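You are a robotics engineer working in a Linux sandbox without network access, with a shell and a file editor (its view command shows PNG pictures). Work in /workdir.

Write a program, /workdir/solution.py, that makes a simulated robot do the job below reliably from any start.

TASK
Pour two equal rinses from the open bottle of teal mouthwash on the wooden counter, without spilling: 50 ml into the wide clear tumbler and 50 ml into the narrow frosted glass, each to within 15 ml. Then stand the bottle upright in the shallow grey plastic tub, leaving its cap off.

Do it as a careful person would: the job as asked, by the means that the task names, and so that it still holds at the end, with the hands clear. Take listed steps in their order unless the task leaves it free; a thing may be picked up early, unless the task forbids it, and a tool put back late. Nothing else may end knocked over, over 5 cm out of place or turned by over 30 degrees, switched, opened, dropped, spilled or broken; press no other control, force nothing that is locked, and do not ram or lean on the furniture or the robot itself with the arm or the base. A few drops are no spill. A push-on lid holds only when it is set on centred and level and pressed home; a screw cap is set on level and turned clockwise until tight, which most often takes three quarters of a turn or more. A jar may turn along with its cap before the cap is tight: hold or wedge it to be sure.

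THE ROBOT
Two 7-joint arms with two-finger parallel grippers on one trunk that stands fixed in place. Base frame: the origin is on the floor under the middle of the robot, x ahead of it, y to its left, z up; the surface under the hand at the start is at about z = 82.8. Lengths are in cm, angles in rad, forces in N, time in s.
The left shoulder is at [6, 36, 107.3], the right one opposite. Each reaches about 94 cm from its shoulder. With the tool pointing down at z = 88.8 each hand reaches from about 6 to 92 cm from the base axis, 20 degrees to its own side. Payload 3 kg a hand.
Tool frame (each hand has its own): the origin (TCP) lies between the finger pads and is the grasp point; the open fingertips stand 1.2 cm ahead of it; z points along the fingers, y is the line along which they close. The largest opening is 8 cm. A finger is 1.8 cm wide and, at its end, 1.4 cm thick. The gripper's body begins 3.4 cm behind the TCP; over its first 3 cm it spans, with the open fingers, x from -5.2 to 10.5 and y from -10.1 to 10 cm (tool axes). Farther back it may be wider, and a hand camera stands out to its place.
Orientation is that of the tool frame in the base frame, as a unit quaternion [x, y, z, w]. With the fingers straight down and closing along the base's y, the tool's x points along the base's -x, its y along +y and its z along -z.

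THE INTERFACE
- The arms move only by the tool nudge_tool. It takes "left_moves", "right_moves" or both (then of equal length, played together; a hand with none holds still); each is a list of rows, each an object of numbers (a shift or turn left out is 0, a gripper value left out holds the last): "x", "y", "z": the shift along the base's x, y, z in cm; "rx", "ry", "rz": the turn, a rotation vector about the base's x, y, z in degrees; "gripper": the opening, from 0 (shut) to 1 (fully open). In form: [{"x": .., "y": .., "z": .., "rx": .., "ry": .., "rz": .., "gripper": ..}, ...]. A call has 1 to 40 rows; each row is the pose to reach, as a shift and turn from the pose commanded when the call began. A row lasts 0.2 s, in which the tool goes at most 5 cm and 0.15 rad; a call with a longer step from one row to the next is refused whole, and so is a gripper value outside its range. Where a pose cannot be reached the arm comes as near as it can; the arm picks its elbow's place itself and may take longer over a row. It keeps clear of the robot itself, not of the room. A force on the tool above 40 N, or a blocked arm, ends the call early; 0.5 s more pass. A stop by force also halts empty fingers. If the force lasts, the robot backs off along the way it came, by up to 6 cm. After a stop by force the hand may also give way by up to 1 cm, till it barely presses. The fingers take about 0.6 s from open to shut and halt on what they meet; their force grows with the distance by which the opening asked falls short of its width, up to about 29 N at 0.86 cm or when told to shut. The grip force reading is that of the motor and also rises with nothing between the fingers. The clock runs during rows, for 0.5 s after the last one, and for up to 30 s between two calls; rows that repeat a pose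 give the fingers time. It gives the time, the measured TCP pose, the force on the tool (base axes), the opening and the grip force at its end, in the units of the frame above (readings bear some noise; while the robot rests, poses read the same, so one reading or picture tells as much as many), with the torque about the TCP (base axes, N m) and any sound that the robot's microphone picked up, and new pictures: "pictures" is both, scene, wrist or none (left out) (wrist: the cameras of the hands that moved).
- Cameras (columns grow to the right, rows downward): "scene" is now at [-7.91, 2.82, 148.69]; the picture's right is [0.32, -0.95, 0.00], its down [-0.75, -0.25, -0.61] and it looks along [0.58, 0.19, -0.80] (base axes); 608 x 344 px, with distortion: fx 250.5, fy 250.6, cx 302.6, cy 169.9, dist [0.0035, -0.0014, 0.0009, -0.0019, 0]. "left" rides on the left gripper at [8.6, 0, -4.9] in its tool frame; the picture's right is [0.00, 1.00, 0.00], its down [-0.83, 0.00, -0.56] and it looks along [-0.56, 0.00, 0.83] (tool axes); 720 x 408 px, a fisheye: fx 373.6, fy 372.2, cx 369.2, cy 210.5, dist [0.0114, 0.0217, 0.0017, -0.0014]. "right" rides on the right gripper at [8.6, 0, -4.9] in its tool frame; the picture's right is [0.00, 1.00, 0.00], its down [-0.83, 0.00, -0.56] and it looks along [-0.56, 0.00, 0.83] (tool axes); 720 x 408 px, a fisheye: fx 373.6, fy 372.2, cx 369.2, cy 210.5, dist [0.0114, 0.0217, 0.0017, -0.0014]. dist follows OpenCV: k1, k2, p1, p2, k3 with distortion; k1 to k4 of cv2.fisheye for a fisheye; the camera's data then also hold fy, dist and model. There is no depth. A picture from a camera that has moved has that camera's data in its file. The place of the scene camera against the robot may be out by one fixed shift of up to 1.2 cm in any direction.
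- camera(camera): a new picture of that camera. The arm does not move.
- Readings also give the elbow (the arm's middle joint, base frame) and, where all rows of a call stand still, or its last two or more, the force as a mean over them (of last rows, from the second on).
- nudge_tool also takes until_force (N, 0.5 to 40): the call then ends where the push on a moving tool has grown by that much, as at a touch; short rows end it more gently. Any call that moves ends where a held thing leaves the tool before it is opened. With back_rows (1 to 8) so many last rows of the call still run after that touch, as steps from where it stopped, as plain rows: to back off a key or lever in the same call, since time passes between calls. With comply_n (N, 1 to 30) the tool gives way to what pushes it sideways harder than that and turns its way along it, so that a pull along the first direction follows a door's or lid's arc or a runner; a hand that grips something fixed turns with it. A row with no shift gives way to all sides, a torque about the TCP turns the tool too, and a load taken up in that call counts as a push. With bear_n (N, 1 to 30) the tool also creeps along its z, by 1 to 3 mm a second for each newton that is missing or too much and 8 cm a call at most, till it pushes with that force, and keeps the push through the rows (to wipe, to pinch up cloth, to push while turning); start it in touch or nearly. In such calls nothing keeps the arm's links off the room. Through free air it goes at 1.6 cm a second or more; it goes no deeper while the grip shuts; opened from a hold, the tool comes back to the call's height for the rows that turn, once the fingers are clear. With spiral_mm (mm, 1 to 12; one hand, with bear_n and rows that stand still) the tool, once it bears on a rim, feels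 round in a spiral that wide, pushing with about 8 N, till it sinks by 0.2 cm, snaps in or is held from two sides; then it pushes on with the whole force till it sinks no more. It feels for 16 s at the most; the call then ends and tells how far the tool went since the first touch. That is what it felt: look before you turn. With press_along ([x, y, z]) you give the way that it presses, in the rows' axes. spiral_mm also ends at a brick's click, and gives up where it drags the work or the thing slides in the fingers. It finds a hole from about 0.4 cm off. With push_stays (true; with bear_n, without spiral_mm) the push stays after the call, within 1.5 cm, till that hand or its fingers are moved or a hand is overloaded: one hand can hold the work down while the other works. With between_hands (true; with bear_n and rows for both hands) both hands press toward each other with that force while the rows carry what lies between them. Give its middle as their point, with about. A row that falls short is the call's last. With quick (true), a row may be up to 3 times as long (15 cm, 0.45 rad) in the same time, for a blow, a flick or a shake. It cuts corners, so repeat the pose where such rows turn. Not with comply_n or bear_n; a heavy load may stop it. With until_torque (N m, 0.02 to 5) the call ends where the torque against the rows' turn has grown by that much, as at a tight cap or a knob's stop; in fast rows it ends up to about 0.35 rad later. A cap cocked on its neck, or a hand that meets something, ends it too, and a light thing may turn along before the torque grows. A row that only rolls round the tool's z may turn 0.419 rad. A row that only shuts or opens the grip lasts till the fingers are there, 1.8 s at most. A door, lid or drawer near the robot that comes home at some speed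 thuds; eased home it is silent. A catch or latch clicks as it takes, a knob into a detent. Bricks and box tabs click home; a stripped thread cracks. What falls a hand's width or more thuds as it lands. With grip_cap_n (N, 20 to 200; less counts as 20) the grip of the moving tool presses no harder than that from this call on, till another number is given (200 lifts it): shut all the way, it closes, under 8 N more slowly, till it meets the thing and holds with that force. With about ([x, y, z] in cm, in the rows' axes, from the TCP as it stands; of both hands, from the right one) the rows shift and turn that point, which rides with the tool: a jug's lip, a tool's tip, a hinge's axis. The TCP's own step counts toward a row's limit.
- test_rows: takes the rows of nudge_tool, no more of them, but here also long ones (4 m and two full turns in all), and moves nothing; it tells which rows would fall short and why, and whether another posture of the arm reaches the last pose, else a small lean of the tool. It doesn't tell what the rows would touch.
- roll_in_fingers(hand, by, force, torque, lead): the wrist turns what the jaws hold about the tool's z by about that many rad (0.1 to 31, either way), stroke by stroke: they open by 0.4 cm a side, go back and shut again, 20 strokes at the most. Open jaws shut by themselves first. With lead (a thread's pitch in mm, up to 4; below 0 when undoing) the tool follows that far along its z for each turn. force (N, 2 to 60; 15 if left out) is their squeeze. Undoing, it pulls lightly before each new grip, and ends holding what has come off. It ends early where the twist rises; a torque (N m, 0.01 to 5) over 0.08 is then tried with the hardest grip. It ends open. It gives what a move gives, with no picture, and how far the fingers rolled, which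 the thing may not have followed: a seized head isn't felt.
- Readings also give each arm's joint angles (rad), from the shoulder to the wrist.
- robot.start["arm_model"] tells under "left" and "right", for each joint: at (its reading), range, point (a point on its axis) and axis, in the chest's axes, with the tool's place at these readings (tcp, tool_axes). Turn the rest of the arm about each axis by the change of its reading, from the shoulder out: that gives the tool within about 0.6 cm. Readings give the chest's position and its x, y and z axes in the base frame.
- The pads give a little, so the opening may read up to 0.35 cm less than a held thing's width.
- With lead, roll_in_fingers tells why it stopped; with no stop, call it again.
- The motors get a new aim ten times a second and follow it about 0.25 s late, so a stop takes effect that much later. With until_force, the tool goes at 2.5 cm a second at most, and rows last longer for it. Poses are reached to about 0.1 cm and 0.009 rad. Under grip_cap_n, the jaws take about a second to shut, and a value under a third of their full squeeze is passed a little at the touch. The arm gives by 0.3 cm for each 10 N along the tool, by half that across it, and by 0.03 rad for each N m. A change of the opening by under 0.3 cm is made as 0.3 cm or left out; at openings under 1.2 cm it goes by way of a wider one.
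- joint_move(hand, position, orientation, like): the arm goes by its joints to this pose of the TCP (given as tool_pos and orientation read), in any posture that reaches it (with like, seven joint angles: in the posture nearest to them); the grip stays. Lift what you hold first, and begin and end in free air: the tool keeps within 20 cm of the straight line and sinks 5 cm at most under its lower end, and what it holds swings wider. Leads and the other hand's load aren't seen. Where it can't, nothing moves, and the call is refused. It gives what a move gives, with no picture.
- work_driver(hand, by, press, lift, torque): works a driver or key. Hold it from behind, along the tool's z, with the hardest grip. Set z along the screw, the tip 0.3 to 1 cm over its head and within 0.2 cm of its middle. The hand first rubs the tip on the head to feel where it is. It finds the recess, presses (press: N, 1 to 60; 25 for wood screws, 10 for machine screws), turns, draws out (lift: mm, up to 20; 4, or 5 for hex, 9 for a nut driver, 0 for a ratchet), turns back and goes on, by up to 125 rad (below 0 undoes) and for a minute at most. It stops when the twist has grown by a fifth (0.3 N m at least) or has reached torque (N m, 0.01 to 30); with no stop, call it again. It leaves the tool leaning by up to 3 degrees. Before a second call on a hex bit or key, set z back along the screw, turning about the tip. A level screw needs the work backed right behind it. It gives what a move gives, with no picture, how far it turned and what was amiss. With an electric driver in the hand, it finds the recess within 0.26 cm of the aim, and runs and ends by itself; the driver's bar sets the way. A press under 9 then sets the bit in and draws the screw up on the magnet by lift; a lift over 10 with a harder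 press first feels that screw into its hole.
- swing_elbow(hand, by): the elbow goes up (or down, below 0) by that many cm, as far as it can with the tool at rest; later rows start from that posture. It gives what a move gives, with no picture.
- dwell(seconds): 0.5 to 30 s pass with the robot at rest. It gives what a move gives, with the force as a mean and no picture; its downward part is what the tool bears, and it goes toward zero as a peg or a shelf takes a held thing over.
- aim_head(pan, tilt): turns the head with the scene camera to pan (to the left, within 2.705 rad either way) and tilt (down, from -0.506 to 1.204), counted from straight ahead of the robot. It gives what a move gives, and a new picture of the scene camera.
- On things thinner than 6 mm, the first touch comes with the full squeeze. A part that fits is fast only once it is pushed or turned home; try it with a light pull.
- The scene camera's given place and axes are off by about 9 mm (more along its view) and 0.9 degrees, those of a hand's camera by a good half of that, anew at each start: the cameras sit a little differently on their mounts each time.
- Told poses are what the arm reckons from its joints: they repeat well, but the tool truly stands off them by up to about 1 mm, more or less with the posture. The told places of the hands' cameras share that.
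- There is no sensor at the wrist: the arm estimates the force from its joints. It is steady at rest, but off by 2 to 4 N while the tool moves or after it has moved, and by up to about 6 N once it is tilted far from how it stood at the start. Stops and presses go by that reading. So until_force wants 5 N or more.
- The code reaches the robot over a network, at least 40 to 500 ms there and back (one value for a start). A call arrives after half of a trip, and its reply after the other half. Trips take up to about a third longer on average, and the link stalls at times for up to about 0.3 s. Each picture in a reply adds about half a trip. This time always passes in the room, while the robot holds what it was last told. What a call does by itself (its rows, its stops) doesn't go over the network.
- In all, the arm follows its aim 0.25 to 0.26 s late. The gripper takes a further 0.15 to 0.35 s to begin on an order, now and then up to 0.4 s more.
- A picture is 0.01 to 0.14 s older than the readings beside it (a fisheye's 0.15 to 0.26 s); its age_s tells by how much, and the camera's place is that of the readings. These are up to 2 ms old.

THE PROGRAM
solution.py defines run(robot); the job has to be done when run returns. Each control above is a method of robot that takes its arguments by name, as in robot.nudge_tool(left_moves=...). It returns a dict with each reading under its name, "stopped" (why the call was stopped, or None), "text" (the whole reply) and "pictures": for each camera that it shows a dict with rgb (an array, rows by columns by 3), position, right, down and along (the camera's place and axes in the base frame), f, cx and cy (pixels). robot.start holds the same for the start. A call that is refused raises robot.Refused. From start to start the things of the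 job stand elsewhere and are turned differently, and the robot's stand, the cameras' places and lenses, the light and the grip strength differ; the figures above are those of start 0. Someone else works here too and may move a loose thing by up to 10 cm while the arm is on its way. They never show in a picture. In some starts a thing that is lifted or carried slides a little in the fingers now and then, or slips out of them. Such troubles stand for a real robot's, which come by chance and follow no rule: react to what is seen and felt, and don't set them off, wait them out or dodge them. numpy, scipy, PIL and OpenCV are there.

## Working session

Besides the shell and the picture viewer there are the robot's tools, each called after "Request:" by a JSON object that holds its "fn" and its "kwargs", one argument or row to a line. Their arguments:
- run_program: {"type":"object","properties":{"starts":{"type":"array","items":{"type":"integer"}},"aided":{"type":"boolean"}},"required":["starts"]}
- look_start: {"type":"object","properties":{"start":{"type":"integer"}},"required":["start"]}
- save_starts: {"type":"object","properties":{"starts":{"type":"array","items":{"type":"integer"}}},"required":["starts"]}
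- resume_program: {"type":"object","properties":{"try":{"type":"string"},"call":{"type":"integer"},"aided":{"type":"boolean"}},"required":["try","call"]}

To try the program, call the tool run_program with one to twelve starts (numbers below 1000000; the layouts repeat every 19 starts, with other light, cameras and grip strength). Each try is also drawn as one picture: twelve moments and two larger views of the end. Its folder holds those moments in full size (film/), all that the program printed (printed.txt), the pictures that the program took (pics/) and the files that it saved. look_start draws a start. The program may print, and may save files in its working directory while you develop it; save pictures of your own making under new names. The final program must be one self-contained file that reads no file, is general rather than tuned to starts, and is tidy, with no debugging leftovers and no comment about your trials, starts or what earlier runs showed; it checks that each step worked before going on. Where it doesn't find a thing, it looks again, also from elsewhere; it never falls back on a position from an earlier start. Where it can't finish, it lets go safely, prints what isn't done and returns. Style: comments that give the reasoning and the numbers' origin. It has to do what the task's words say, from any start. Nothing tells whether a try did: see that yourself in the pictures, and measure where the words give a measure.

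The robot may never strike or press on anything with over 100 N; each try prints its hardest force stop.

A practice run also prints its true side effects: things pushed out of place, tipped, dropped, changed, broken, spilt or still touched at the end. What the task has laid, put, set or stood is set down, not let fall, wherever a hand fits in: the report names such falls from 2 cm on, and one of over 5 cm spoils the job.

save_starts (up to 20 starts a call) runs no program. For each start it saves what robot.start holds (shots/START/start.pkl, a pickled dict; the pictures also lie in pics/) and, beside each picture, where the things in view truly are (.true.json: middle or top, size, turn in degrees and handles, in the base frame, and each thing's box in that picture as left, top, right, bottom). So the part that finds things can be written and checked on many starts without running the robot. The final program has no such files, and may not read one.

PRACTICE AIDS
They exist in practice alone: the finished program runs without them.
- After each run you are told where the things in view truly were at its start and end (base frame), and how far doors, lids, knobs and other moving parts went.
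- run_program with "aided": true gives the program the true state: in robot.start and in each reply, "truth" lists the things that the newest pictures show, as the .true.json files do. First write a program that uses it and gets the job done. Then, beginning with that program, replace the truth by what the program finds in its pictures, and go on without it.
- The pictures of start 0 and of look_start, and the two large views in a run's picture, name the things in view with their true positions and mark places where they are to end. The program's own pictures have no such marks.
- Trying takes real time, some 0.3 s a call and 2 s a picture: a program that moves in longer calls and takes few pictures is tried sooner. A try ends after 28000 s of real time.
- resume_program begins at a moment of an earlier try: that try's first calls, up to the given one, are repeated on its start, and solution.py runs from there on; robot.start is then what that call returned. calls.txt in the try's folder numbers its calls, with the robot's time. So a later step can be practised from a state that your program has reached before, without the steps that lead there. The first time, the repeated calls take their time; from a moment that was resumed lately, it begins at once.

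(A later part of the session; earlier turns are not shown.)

View /tmp/m.png

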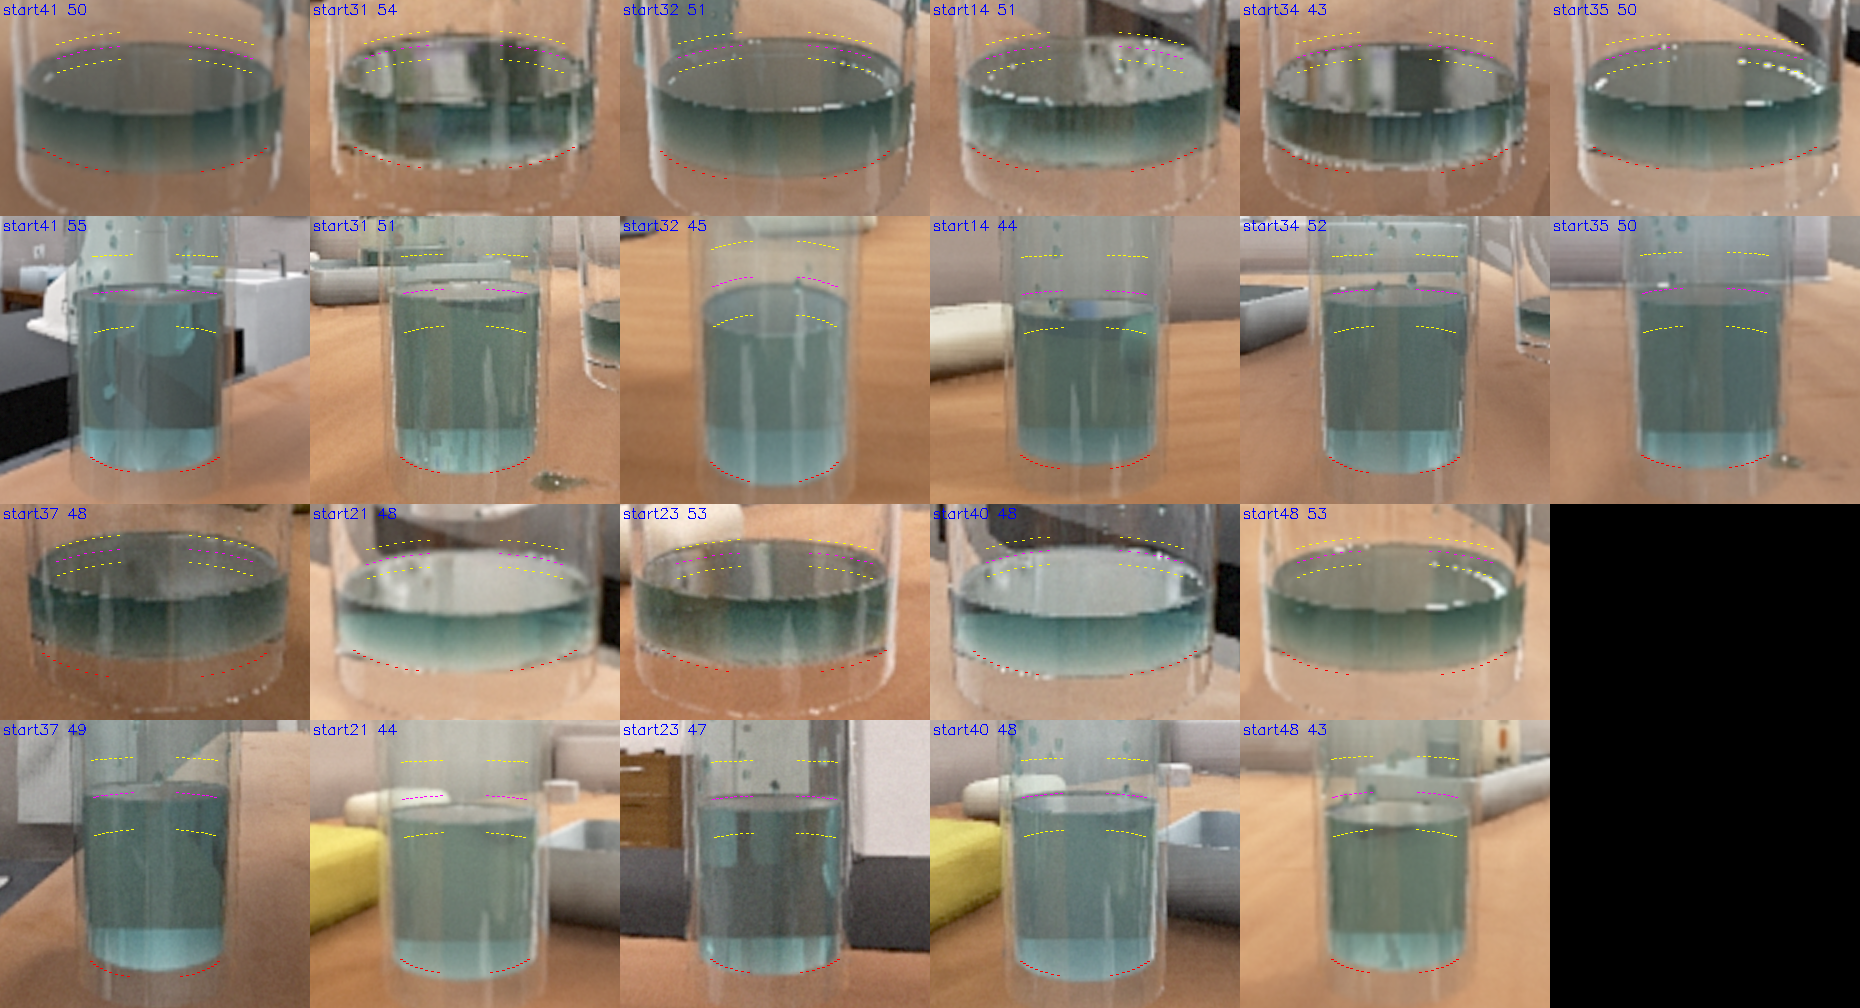

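```bash
cd /workdir; ls; ls dev; wc -l dev/parts/*.py
```

```text
dev
pics
runs
shots
solution.py
start0
__pycache__
build.sh
data.py
doses.py
held.pkl
held2.pkl
layouts.pkl
lib.py
lint.py
mont.py
parts
ref.pkl
study.py
t1.py
t10.py
t11.py
t12.py
t13.py
t14.py
t15.py
t16.py
t17.py
t18.py
t19.py
t2.py
t20.py
t21.py
t22.py
t23.py
t24.py
t25.py
t26.py
t27.py
t28.py
t29.py
t3.py
t30.py
t31.py
t32.py
t33.py
t34.py
t35.py
t36.py
t37.py
t38.py
t39.py
t4.py
t40.py
t41.py
t42.py
t43.py
t44.py
t5.py
t6.py
t7.py
t8.py
t9.py
tail.py
  196 dev/parts/10_head.py
  136 dev/parts/20_see.py
  194 dev/parts/25_find.py
   57 dev/parts/30_room.py
  169 dev/parts/40_arm.py
  129 dev/parts/50_plan.py
   79 dev/parts/60_drive.py
  485 dev/parts/70_job.py
 1445 total
```

```bash
cd /workdir; cat dev/parts/10_head.py dev/parts/20_see.py
```

```text
"""Pour 50 ml of mouthwash into each of two glasses, then stand the bottle in the tub.

Both hand cameras first survey the counter; the rims that they see also correct the
cameras' mounts.  One hand then takes the flask by its flat faces and tips it forward in
small steps while the other hand's camera reads the level in the glass.  Where one grip or
one arm cannot do the next step, the bottle is stood on free wood and taken anew.

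Lengths are in cm, volumes in ml, angles in degrees unless a name or comment says rad.
A pose is a 4 x 4 matrix; most functions take whole arrays of them.
"""
import itertools
from collections import Counter, namedtuple

import cv2
import numpy as np
from scipy import ndimage, optimize
from scipy.spatial.transform import Rotation

TOP = 82.8                      # height of the counter, from the robot's description
UP = np.array([0.0, 0.0, 1.0])
SIDE = {'left': 1, 'right': -1}
OTHER = {'left': 'right', 'right': 'left'}
COUNTER = (30, -55), (108, 45)  # the part of the counter that the hands can work on
RINSE = 50.0

# Sizes of the things, measured in rectified close-ups.  Heights count from the counter.
# The flask's section is a superellipse of power 4; the rows are (height, half width), and
# its half thickness is FLASK_FLAT times its half width.  A round white collar rings the neck.
FLASK = np.array([(0.0, 3.6), (0.3, 3.8), (9.6, 3.8), (10.4, 3.55), (12.4, 1.4), (14.6, 1.4)])
FLASK_FLAT = 4.2 / 7.6
FLASK_WALL, FLASK_FLOOR = 0.12, 0.2
FLASK_SECTION = 27.3            # of its hollow, in square cm
COLLAR_HEIGHT = 12.55
TUB_FLOOR = 0.4
# Each thing as an obstacle: half length, half width, radius of its corners, height.
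SOLIDS = {'tub': (8.0, 4.0, 1.0, 2.8), 'tumbler': (4.0, 4.0, 4.0, 9.2),
          'bottle': (3.8, 2.1, 1.5, 14.6), 'glass': (2.5, 2.5, 2.5, 10.5)}
# What is looked for in pictures: the height of each thing's rim and the radii of its edges.
RIMS = {'tub': (2.5, None), 'tumbler': (9.15, (3.7, 3.95)),
        'bottle': (COLLAR_HEIGHT, (1.34, 1.66)), 'glass': (10.5, (2.3, 2.5))}
# The hollow of each glass: height of its floor, radius there, growth of the radius per cm.
HOLLOWS = {'tumbler': (1.0, 3.28, 0.05), 'glass': (0.7, 1.92, 0.038)}

Thing = namedtuple('Thing', 'place yaw')


class Unfinished(Exception):
    """The job cannot go on; the text says why."""


class Setback(Exception):
    """A step did not go as planned and has to be planned anew; the text says what was noticed."""


class Missing(Setback):
    """The named thing is not where it was."""

    def __init__(self, name, where='where it was'):
        super().__init__(f'the {name} is not {where}')
        self.name = name


# ---------------------------------------------------------------------------- geometry

def norm(v):
    return np.linalg.norm(v, axis=-1)


def unit(v):
    return v / (norm(v)[..., None] + 1e-12)


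def dot(a, b):
    return (a * b).sum(-1)


def across(v, axis):
    """The part of v at right angles to the axis."""
    return v - axis * dot(v, axis)[..., None]


def heading(azimuth):
    a = np.radians(azimuth)
    return np.stack([np.cos(a), np.sin(a), 0 * a], -1)


def azimuth_of(v):
    return np.degrees(np.arctan2(v[..., 1], v[..., 0]))


def wrap(angle, period=360.0):
    return (angle + period / 2) % period - period / 2


def grid(*values):
    """All combinations of the values, as one flat array for each."""
    return [v.ravel() for v in np.meshgrid(*(np.array(v, float) for v in values), indexing='ij')]


def turn(vector):
    """Rotation matrices of rotation vectors."""
    v = np.asarray(vector, float)
    return Rotation.from_rotvec(v.reshape(-1, 3), degrees=True).as_matrix().reshape(v.shape + (3,))


def turn_of(matrix):
    return Rotation.from_matrix(matrix).as_rotvec(degrees=True)


def about(axis, angle):
    """Rotation matrices about the y (1) or z (2) axis."""
    return turn(np.multiply.outer(angle, np.eye(3)[axis]))


def apply(matrix, points):
    """Turn the points (k, 3) by each of the matrices (..., 3, 3)."""
    return points @ np.swapaxes(matrix, -1, -2)


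def pose(place, axes):
    out = np.zeros(np.broadcast_shapes(np.shape(place)[:-1], axes.shape[:-2]) + (4, 4))
    out[..., :3, :3], out[..., :3, 3], out[..., 3, 3] = axes, place, 1
    return out


def place_of(poses):
    return poses[..., :3, 3]


def axes_of(poses):
    return poses[..., :3, :3]


def tilt_of(body):
    return np.degrees(np.arccos(np.clip(body[2, 2], -1, 1)))


def shifted(poses, by):
    return pose(place_of(poses) + by, axes_of(poses))


def carry(poses, points):
    """Where the points (k, 3) of a body are in each of its poses."""
    return apply(axes_of(poses), points) + place_of(poses)[..., None, :]


def standing(thing):
    return pose(thing.place, about(2, thing.yaw))


def tool_axes(azimuth, pitch):
    """Fingers that point to this azimuth, by pitch below the level, the camera over or ahead of them."""
    return about(2, azimuth) @ about(1, pitch) @ np.array([[0, 0, 1], [0, -1, 0], [1, 0, 0.0]])


def descend(misfit, first, steps, fine):
    """The nearest minimum of a function that has no usable slope."""
    simplex = np.array(first, float) + np.vstack([np.zeros(len(steps)), np.diag(steps)])
    options = dict(initial_simplex=simplex, xatol=fine, fatol=np.inf)
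    return optimize.minimize(misfit, simplex[0], method='Nelder-Mead', options=options).x


def superellipse(half_x, half_y, power, count):
    """Points on such an outline in the plane z = 0, about evenly spaced, and their normals."""
    d = heading(np.arange(count) * 360.0 / count) * [half_x, half_y, 0]
    points = d / ((np.abs(d[:, :2] / [half_x, half_y]) ** power).sum(1) ** (1 / power))[:, None]
    normals = np.sign(points) * np.abs(points) ** (power - 1) / np.array([half_x, half_y, 1]) ** power
    return points, unit(normals)


def flask_ring(height, count=24, inset=0.0):
    half = np.interp(height, *FLASK.T)
    return superellipse(half - inset, half * FLASK_FLAT - inset, 4, count)[0] + height * UP


def rim_outline(name, yaw=0.0):
    """Points on the edges of a thing's rim, about its middle, and their normals."""
    if name == 'tub':
        # A rounded rectangle, with a wall of 0.3 cm; the long side lies along yaw.
        edges = [superellipse(*(np.array(SOLIDS[name][:2]) - wall), 9, 200) for wall in (0.05, 0.35)]
    else:
        edges = [superellipse(r, r, 2, 96) for r in RIMS[name][1]]
    return tuple(apply(about(2, yaw), np.vstack(part)) for part in zip(*edges))


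def corner(a, b):
    """Distance from a body, given the distances from two of its faces that meet at right angles."""
    return np.hypot(np.maximum(a, 0), np.maximum(b, 0)) + np.minimum(np.maximum(a, b), 0)


def gap_to(name, thing, points):
    """Distance of the points from a standing thing; below 0 inside it."""
    length, width, rounding, height = SOLIDS[name]
    local = np.abs((points - thing.place) @ about(2, thing.yaw))
    beside = corner(local[..., 0] - length + rounding, local[..., 1] - width + rounding) - rounding
    return corner(beside, points[..., 2] - TOP - height)


# ---------------------------------------------------------------------------- pictures

class View:
    """A hand camera's picture.  mount, shared by all views of that camera, corrects its told
    pose by a shift (cm) and a turn (degrees) in the camera's own axes."""

    def __init__(self, picture, mount):
        self.rgb = picture['rgb'].astype(np.float32)
        # On this scale a change by the same share counts the same, in light or in shade.
        self.tones = np.log(self.rgb + 20)
        # By what share green exceeds red: about 0.15 on mouthwash, 0 on grey, -0.2 on wood.
        self.tealness = (self.rgb[..., 1] - self.rgb[..., 0]) / (self.rgb[..., 1] + self.rgb[..., 0] + 20)
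        self.blurred = {}
        self.mount = mount
        self.told = pose(picture['position'], np.column_stack([picture[k] for k in ('right', 'down', 'along')]))
        self.focal = np.array([picture['f'], picture['fy']])
        self.middle = np.array([picture['cx'], picture['cy']])
        self.series = np.r_[np.array(picture['dist'])[::-1], 1.0]

    def pose(self):
        return self.told @ pose(self.mount[:3], turn(self.mount[3:]))

    def project(self, points):
        camera = self.pose()
        p = (points - place_of(camera)) @ axes_of(camera)
        radius = np.hypot(p[..., 0], p[..., 1]) + 1e-9
        angle = np.arctan2(radius, p[..., 2])
        stretch = angle * np.polyval(self.series, np.minimum(angle, 1.5) ** 2) / radius
        return p[..., :2] * stretch[..., None] * self.focal + self.middle

    def shows(self, pixels, border=2):
        size = np.array(self.rgb.shape[1::-1])
        return ((pixels > border) & (pixels < size - 1 - border)).all(-1)

    def covered(self, row_sums, points):
        """The sum of an image inside the outline of the convex body with these corners, to a
        fraction of a pixel.  row_sums is the image summed up along its rows (Green's theorem)."""
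        hull = cv2.convexHull(self.project(points).astype(np.float32))[:, 0]
        steps = np.roll(hull, -1, 0) - hull
        parts = (np.arange(24) + 0.5) / 24
        path = hull[:, None] + steps[:, None] * parts[:, None] - [0.5, 0]
        sums = ndimage.map_coordinates(row_sums, [path[..., 1], path[..., 0]], order=1, mode='nearest')
        return float(sums.mean(1) @ steps[:, 1])

    def steps(self, curves, blur):
        """How the tones change across each piece of these curves (n, k, 3), from right to left."""
        pixels = self.project(curves)
        middles = (pixels[:, 1:] + pixels[:, :-1]) / 2
        aside = 1.5 * blur * unit(np.diff(pixels, axis=1))[..., ::-1] * [1, -1]
        image = cv2.GaussianBlur(self.tones, (0, 0), blur) if blur not in self.blurred else self.blurred[blur]
        self.blurred[blur] = image
        return (sample(image, middles + aside) - sample(image, middles - aside)) * self.shows(middles)[..., None]

    def wood(self):
        """Where the picture shows the counter: the hue of most of its orange pixels, in light or
        in shade.  Tiles and basin, even where the wood colours them, are bluer by over 0.08."""
        r, g, b = np.moveaxis(cv2.GaussianBlur(self.rgb, (0, 0), 1.0), -1, 0) + 1
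        green, blue = g / r, b / r
        orange = (r > 60) & (green < 0.8) & (blue < 0.6)
        if orange.sum() < 1000:
            return np.zeros_like(orange)
        return (r > 22) & (np.abs(green - np.median(green[orange])) < 0.08) & (blue < np.median(blue[orange]) + 0.08)


def sample(image, pixels):
    """The image at these pixels (rows, columns, 2)."""
    p = pixels.astype(np.float32)
    return cv2.remap(image, p[..., 0], p[..., 1], cv2.INTER_LINEAR, borderMode=cv2.BORDER_REPLICATE)


class Sheet:
    """A level grid of points with the given spacing: rows run along x, columns along y."""

    def __init__(self, low, high, step):
        self.low, self.step = np.array(low[:2], float), step
        x, y = (np.arange(a, b + step / 2, step) for a, b in zip(low[:2], high[:2]))
        self.xy = np.stack(np.meshgrid(x, y, indexing='ij'), -1)

    def at(self, z):
        return np.dstack([self.xy, np.full(self.xy.shape[:2], z)])

    def within(self, distance, of):
        return norm(self.xy - of[:2]) <= distance

    def peak(self, score):
        """The place and value of the highest score, refined by a parabola."""
        i = np.array(np.unravel_index(np.argmax(score), score.shape))
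        value, offset = score[tuple(i)], np.zeros(2)
        for axis, d in enumerate(np.eye(2, dtype=int)):
            if 0 < i[axis] < score.shape[axis] - 1:
                before, after = score[tuple(i - d)], score[tuple(i + d)]
                offset[axis] = (before - after) / (2 * (before - 2 * value + after) - 1e-9)
        return self.low + (i + offset) * self.step, float(value)


def edge_field(view, points, step):
    """For each point of a grid, (cos, sin) of twice the direction of the edge seen there: of
    length 1 at a clear edge, 0 where there is none.  Doubling the angle makes light and dark
    rims, lines and steps all count alike, as glass shows them on changing backgrounds.
    An edge is clear if the tone changes by more than about 12 % per cm."""
    pixels = view.project(points)
    image = cv2.GaussianBlur(sample(view.tones, pixels), (0, 0), min(0.09 / step, 1.0))
    a, b = (cv2.Sobel(image, cv2.CV_32F, dx, 1 - dx, scale=1 / 8) for dx in (0, 1))
    aa, bb, ab = dot(a, a), dot(b, b), dot(a, b)
    weight = view.shows(pixels) / (aa + bb + (0.12 * step) ** 2)
    return (np.dstack([aa - bb, 2 * ab]) * weight[..., None]).astype(np.float32)


def rim_field(view, sheet, name):
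    return edge_field(view, sheet.at(TOP + RIMS[name][0]), sheet.step)


def rim_score(field, sheet, name, yaw=0.0):
    """For each place, how well the edges follow the thing's rim standing there: up to 1."""
    points, normals = rim_outline(name, yaw)
    reach = int(np.abs(points).max() / sheet.step) + 2
    cells = points[:, :2] / sheet.step + reach
    doubled = heading(2 * azimuth_of(normals))[:, :2] / len(points)
    kernel = np.zeros((2 * reach + 1, 2 * reach + 1, 2), np.float32)
    for neighbour in itertools.product((0, 1), repeat=2):
        cell = np.floor(cells).astype(int) + neighbour
        np.add.at(kernel, tuple(cell.T), doubled * np.prod(1 - np.abs(cells - cell), 1)[:, None])
    return sum(cv2.filter2D(field[..., k], -1, kernel[..., k], borderType=cv2.BORDER_CONSTANT) for k in (0, 1))


def sight(view, name, thing, within):
    """The best match for a thing's rim within that distance of its place: (place, score)."""
    room = within + SOLIDS[name][0] + 2
    sheet = Sheet(thing.place - room, thing.place + room, 0.1)
    score = rim_score(rim_field(view, sheet, name), sheet, name, thing.yaw)
    rough, best = sheet.peak(score * sheet.within(within, thing.place))
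    # A blurred rim scores well over a patch of 0.5 cm; the rim stands in the middle of that.
    smooth = ndimage.gaussian_filter(score, 3) * sheet.within(0.6, rough)
    return np.r_[sheet.peak(smooth)[0], TOP], best
```

```bash
cd /workdir; cat dev/parts/25_find.py dev/parts/30_room.py
```

```text
# ---------------------------------------------------------------------------- finding things

# The flask's outline as a camera over its mouth sees it, from the back round by the front.
SHOULDER = superellipse(3.68, 2.05, 3.45, 96)[0][np.arange(-48, 49)] + 9.6 * UP


def search(views, name, sheet, allowed, slack, yaws):
    """The allowed place at which the views, each off by up to slack, agree best on the thing's
    rim: (thing, score).  A rim scores 0.6 to 0.9 where it stands and under 0.5 elsewhere."""
    fields = [rim_field(view, sheet, name) for view in views]
    found = []
    for yaw in yaws if name == 'tub' else (0.0,):
        scores = [ndimage.maximum_filter(rim_score(field, sheet, name, yaw), 1 + 2 * round(slack / sheet.step))
                  for field in fields]
        # Fingers and other things hide a rim in some views, so only the four best ones count.
        votes = np.sort(np.maximum(scores, 0), 0)[-4:].mean(0) * allowed
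        place, rank = sheet.peak(ndimage.gaussian_filter(votes, 0.6 * slack / sheet.step))
        found.append((rank, Thing(np.r_[place, TOP], yaw), float(votes[sheet.within(0.5, place)].max())))
    return max(found, key=lambda f: f[0])[1:]


def search_counter(views, slack):
    """The best match for each thing on the whole counter, none standing in another, and its score."""
    sheet = Sheet(*COUNTER, 0.25)
    # The shoulder of the soap dispenser passes for the narrow glass's rim, but its foot is
    # green, where the empty glasses let the wood shine through.
    feet = np.median([sample(view.tealness, view.project(sheet.at(TOP + 1))) for view in views], 0)
    things, scores = {}, {}
    for name in SOLIDS:
        allowed = ndimage.gaussian_filter(feet, 2) < 0.03 if name in HOLLOWS else np.ones(feet.shape, bool)
        for other, thing in things.items():
            allowed &= gap_to(other, thing, sheet.at(TOP)) > 1.0
        things[name], scores[name] = search(views, name, sheet, allowed, slack, np.arange(0.0, 180.0, 7.5))
    return things, scores


def search_near(views, name, thing, within):
    """The best match for a thing within that distance of where it was, and its score."""
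    for reach, slack, swing in ((within, 0.4, np.arange(-90.0, 90.0, 5.0)), (0.8, 0.1, np.arange(-4.0, 4.1))):
        room = reach + SOLIDS[name][0] + 2
        sheet = Sheet(thing.place - room, thing.place + room, max(slack / 2, 0.1))
        yaws = thing.yaw + (swing if within > 2 else swing[np.abs(swing) <= 5])
        found, score = search(views, name, sheet, sheet.within(reach, thing.place), slack, yaws)
        thing = found if name == 'tub' else thing._replace(place=found.place)
    return thing, score


def calibrate(views, things, mounts):
    """Correct the mounts, and the things' places, until all views agree on the rims' middles."""
    for within in (2.0, 0.8):
        marks = []
        for (k, name), view in itertools.product(enumerate(things), views):
            place, score = sight(view, name, things[name], within)
            if score > 0.5:
                marks.append((k, RIMS[name][0], view, view.project(place + RIMS[name][0] * UP), score))

        def misfit(x):
            for hand, mount in zip(SIDE, x[:12].reshape(2, 6)):
                mounts[hand][:] = mount
            xy = x[12:].reshape(-1, 2)
            # A clear rim is found to 0.6 pixels.  The mounts are off by about 0.5 cm and degrees.
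            errors = [(view.project(np.r_[xy[k], TOP + height]) - pixel) * score / 0.5
                      for k, height, view, pixel, score in marks]
            return np.concatenate(errors + [x[:12] / 0.5])

        first = np.concatenate([mounts[hand] for hand in SIDE] + [t.place[:2] for t in things.values()])
        x = optimize.least_squares(misfit, first, loss='soft_l1', f_scale=1.5).x
        misfit(x)
        for name, xy in zip(things, x[12:].reshape(-1, 2)):
            things[name] = things[name]._replace(place=np.r_[xy, TOP])
        things['tub'] = search_near(views, 'tub', things['tub'], 0.8)[0]


def read_bottle(views, place):
    """The yaw of the standing bottle's wide side and the level in it.  The surface of the
    mouthwash looks dark teal from everywhere, but for where the white collar hides it; the
    walls under it may show the label or mirror the wood, so they count only where they are teal."""
    evidence = []
    for view in views:
        in_sight = sight(view, 'bottle', Thing(place, 0.0), 1.0)[1] > 0.4
        if in_sight and view.shows(view.project(flask_ring(8.0) + place)).all():
            teal = np.clip((view.tealness - 0.03) / 0.04, -1, 1)
            teal = np.where(view.rgb[..., 1] < 115, teal, np.where(view.wood(), -1, -0.3))
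            weight = norm(place_of(view.pose()) - place)
            evidence.append((view, weight, np.maximum(teal, 0).cumsum(1), np.minimum(teal, 0).cumsum(1)))

    def misfit(x):
        yaw, level, shift = x[0], np.clip(x[1], 1, 10), np.r_[np.clip(x[2:], -0.5, 0.5), 0]
        floor = apply(about(2, yaw), flask_ring(1.0, inset=FLASK_WALL)) - UP + place + shift
        surface = floor + level * UP
        return -sum(weight * (view.covered(plus, np.vstack([floor, surface])) + 1.5 * view.covered(minus, surface))
                    for view, weight, plus, minus in evidence)

    rough = min(zip(*grid(range(0, 180, 12), (3, 5, 7, 9), [0], [0])), key=misfit)
    yaw, level = descend(misfit, rough, (6, 1, 0.2, 0.2), 0.03)[:2]
    return yaw, float(np.clip(level, 1, 10))


def shoulder_score(view, bottles, outline, blur):
    """For each of the bottle's poses, what share of this part of SHOULDER lies on an edge."""
    steps = norm(view.steps(carry(bottles, outline), blur))
    return (steps / (steps + 0.035)).mean(1)


def fit_yaw(view, place):
    """The yaw of a standing bottle that is seen from just above, to 2 degrees."""
    yaws, x, y = grid(range(180), *[np.linspace(-0.2, 0.2, 5)] * 2)
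    bottles = pose(place + np.column_stack([x, y, 0 * x]), about(2, yaws))
    return yaws[np.argmax(shoulder_score(view, bottles, SHOULDER, 1.0))]


def displaced(bottle, slides):
    """The bottle's poses after each slide: a shift in its own axes, and a lean about its collar."""
    lean, collar = about(1, slides[..., 3]), COLLAR_HEIGHT * UP
    return bottle @ pose(slides[..., :3] + collar - lean @ collar, lean)


def fit_collar(view, bottle, slide, *spans):
    """The slide that puts a held bottle's collar where its camera sees it, sought within the spans
    about the given one, and a score: 0.35 to 0.9 if it is seen.  At 5 cm a pixel is 0.015 cm."""
    circle = heading(np.arange(-180, 181, 9))
    radii = np.linspace(*RIMS['bottle'][1], 3)

    def score(shifts, blur):
        poses = displaced(bottle, slide + np.pad(np.atleast_2d(shifts), ((0, 0), (0, 1))))
        inner, middle, outer = (norm(view.steps(carry(poses, circle * r + COLLAR_HEIGHT * UP), blur)) for r in radii)
        # The collar is a plain band between two edges, whether it is lighter or darker than its
        # ground.  A part that the stream hides does not count against it.
        return np.maximum((inner * outer) ** 0.25 - 0.75 * middle ** 0.5, 0).mean(1)

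    tries = (np.arange(low, high + 0.01, step) for (low, high), step in zip(spans, (0.06, 0.06, 0.15)))
    shifts = np.column_stack(grid(*tries))
    shift = shifts[np.argmax(score(shifts, 2.0) - 0.03 * norm(shifts))]
    shift = descend(lambda s: -score(s, 1.2)[0], shift, (0.03, 0.03, 0.05), 0.005)
    return slide + np.r_[shift, 0], score(shift, 1.2)[0]
def fit_lean(view, bottle, slide):
    """The slide with the lean that a held bottle has, good to about a degree.  The collar tells
    little of that, but the outline of the shoulder, 4 cm ahead of it, moves 3 pixels a degree."""
    changes = np.arange(-22, 16.1, 0.25)
    slides = slide + np.multiply.outer(changes, [0, 0, 0, 1])
    edge = shoulder_score(view, displaced(bottle, slides), SHOULDER[28:69], 0.8)
    # The mouthwash and the flask's inner wall show like edges; the outline has none 2 to 6 degrees farther out.
    farther_out = np.lib.stride_tricks.sliding_window_view(edge[:-8], 17).max(1)
    return slides[24 + np.argmax(edge[24:] - 0.6 * farther_out - 0.015 * np.abs(changes[24:]))]


class Gauge:
    """Reads how much mouthwash stands in a glass, to about 4 ml, from a camera that stays where it
    took the first picture; the glass held so much then.  What lies behind a glass may look teal
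    too, so the level is sought in what has changed since that picture."""

    STEP = 0.02
    HEIGHTS = np.arange(-1.0, 7.0, STEP)        # over the floor of the hollow
    NEAR, FAR = slice(4, 19), slice(27, 42)     # the middle 70 degrees of a ring's two arcs

    def __init__(self, name, place, first, held):
        floor, radius, growth = HOLLOWS[name]
        depths = np.maximum(self.HEIGHTS, 0)
        self.volumes = np.pi * (radius + growth * depths / 2) ** 2 * depths
        # A ring at each height, but for its sides, where the glass's wall bends the sight.
        arc = azimuth_of(place_of(first.pose()) - place) + np.arange(-55, 56, 5)
        self.rings = (place + np.multiply.outer(floor + self.HEIGHTS, UP)[:, None]
                      + np.multiply.outer(radius + growth * depths, heading(np.r_[arc, arc + 180])))
        self.held = held
        self.first = sample(first.tones, first.project(self.rings))
        self.floor_edges = 0

    def read(self, view):
        pixels = view.project(self.rings)
        # Wood turns to teal at the near edge of the floor: that is the zero, whatever the camera's errors.
        blueness = np.median(sample(view.rgb[..., 2] - view.rgb[..., 0], pixels[:, self.NEAR]), 1)
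        self.floor_edges += ndimage.gaussian_filter1d(blueness, 4, order=1)
        zero = self.HEIGHTS[np.argmax(self.floor_edges * (np.abs(self.HEIGHTS) < 0.6))]
        # A surface that was just poured on reads 0.08 cm higher than it settles.
        volumes = np.interp(self.HEIGHTS - zero - 0.08, self.HEIGHTS, self.volumes)

        # Far arcs that have turned teal are under the level, and those that still show wood are over
        # it.  Shadows only make wood more orange.  Before a grey ground a still surface tells nothing.
        tones = sample(view.tones, pixels)
        hue, gain = (t[:, self.FAR] @ [-1, 0.5, 0.5] for t in (tones, tones - self.first))
        under = (gain > 0.1).mean(1) - ((gain < 0.05) & (hue < -0.12)).mean(1)
        evidence = np.cumsum(under * (volumes > self.held)) * self.STEP
        if evidence.max() < 0.1:
            return self.held

        # The surface is the ring across which the loss of red falls off most steeply, all round.
        loss = 1 - np.exp(-np.maximum((tones - self.first) @ [-1, 0.3, 0.3], 0))
        falls = -ndimage.gaussian_filter(loss, (4, 1), order=(1, 0)) / self.STEP
        edge = (np.sign(falls) * np.sqrt(np.abs(falls))).mean(1) * (volumes > self.held)
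        best = np.argmax(edge + 0.3 * evidence)
        # A surface scores 0.3 to 0.8, a stream with drops on the wall about 0.1.
        return float(volumes[best]) if edge[best] > 0.15 else self.held


# ---------------------------------------------------------------------------- the room

class Room:
    """What the arms keep clear of: counter, wall, basin, the things of the job and all else."""

    # The basin's height and the tap's, measured in pictures from the side.  Nothing that stands
    # farther than BACK from the wall is taller than the basin; the tap is 20 cm into the basin.
    BASIN, TALL, BACK = 8.3, 22.0, 19.0

    def __init__(self, views, things):
        self.things = things
        self.sheet = sheet = Sheet((20, -75), (115, 70), 0.5)
        woods = [view.wood().astype(np.float32) for view in views]

        def wood_behind(height):
            pixels = [view.project(sheet.at(TOP + height)) for view in views]
            return sum((sample(w, p) > 0.5) & v.shows(p) for v, w, p in zip(views, woods, pixels)) >= 2

        # Nothing stands at a point through which two views see the wood.
        empty = np.array([wood_behind(height) for height in np.arange(self.TALL)])
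        x, y = np.moveaxis(sheet.xy, -1, 0)
        rows = x[empty[0][:, np.abs(y[0] + 7) < 18].mean(1) > 0.4, 0]
        if len(rows) < 40:
            raise Unfinished('the counter was not recognised')
        self.front, self.wall = rows[0], rows[-1] - 0.5
        self.basin = y[0, empty[0][(x[:, 0] > self.front + 8) & (x[:, 0] < self.wall - 3)].mean(0) > 0.4][0] - 0.2

        height = np.where(empty.any(0), empty.argmax(0), self.TALL)
        height = np.where(x < self.wall - self.BACK, np.minimum(height, self.BASIN), height)
        # The basin and the things have better models, and glare hides the wood at the front.
        height[(x < self.front + 10) | (x > self.wall - 2) | (y < self.basin + 3)] = 0
        for name, thing in things.items():
            height[gap_to(name, thing, sheet.at(TOP)) < 3] = 0
        height[(x > self.wall - self.BACK) & (y < self.basin - 20)] = self.TALL
        height = ndimage.maximum_filter(ndimage.grey_opening(height, 3), 3)[::2, ::2]
        self.clutter = ndimage.distance_transform_edt(height[..., None] <= np.arange(40) - 0.5 * (np.arange(40) > 0))

    def gap(self, points, skip=()):
        """Distance of each point from the nearest obstacle, but for those named in skip."""
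        x, y, z = points[..., 0], points[..., 1], points[..., 2] - TOP
        cells = np.stack([x - self.sheet.low[0], y - self.sheet.low[1], z])
        # The basin begins 4.5 cm behind the counter's edge; its corners are rounded by 1.5 cm.
        beside_basin = corner(self.front + 6 - x, y - self.basin + 1.5) - 1.5
        gaps = [self.wall - x, corner(beside_basin, z - self.BASIN),
                ndimage.map_coordinates(self.clutter, cells, order=1, mode='nearest') - 0.3]
        if 'counter' not in skip:
            gaps.append(z)
        gaps += [gap_to(name, thing, points) for name, thing in self.things.items() if name not in skip]
        return np.min(gaps, 0)

    def free_spots(self):
        """Places on bare wood where the bottle can stand in any yaw, with 3 cm to spare."""
        x, y = grid(np.arange(self.front + 12, self.wall - 10, 4), np.arange(self.basin + 8, COUNTER[1][1] - 15, 4))
        spots = np.column_stack([x, y, np.full_like(x, TOP)])
        return spots[self.gap(spots, ('counter', 'bottle')) > 7]
```

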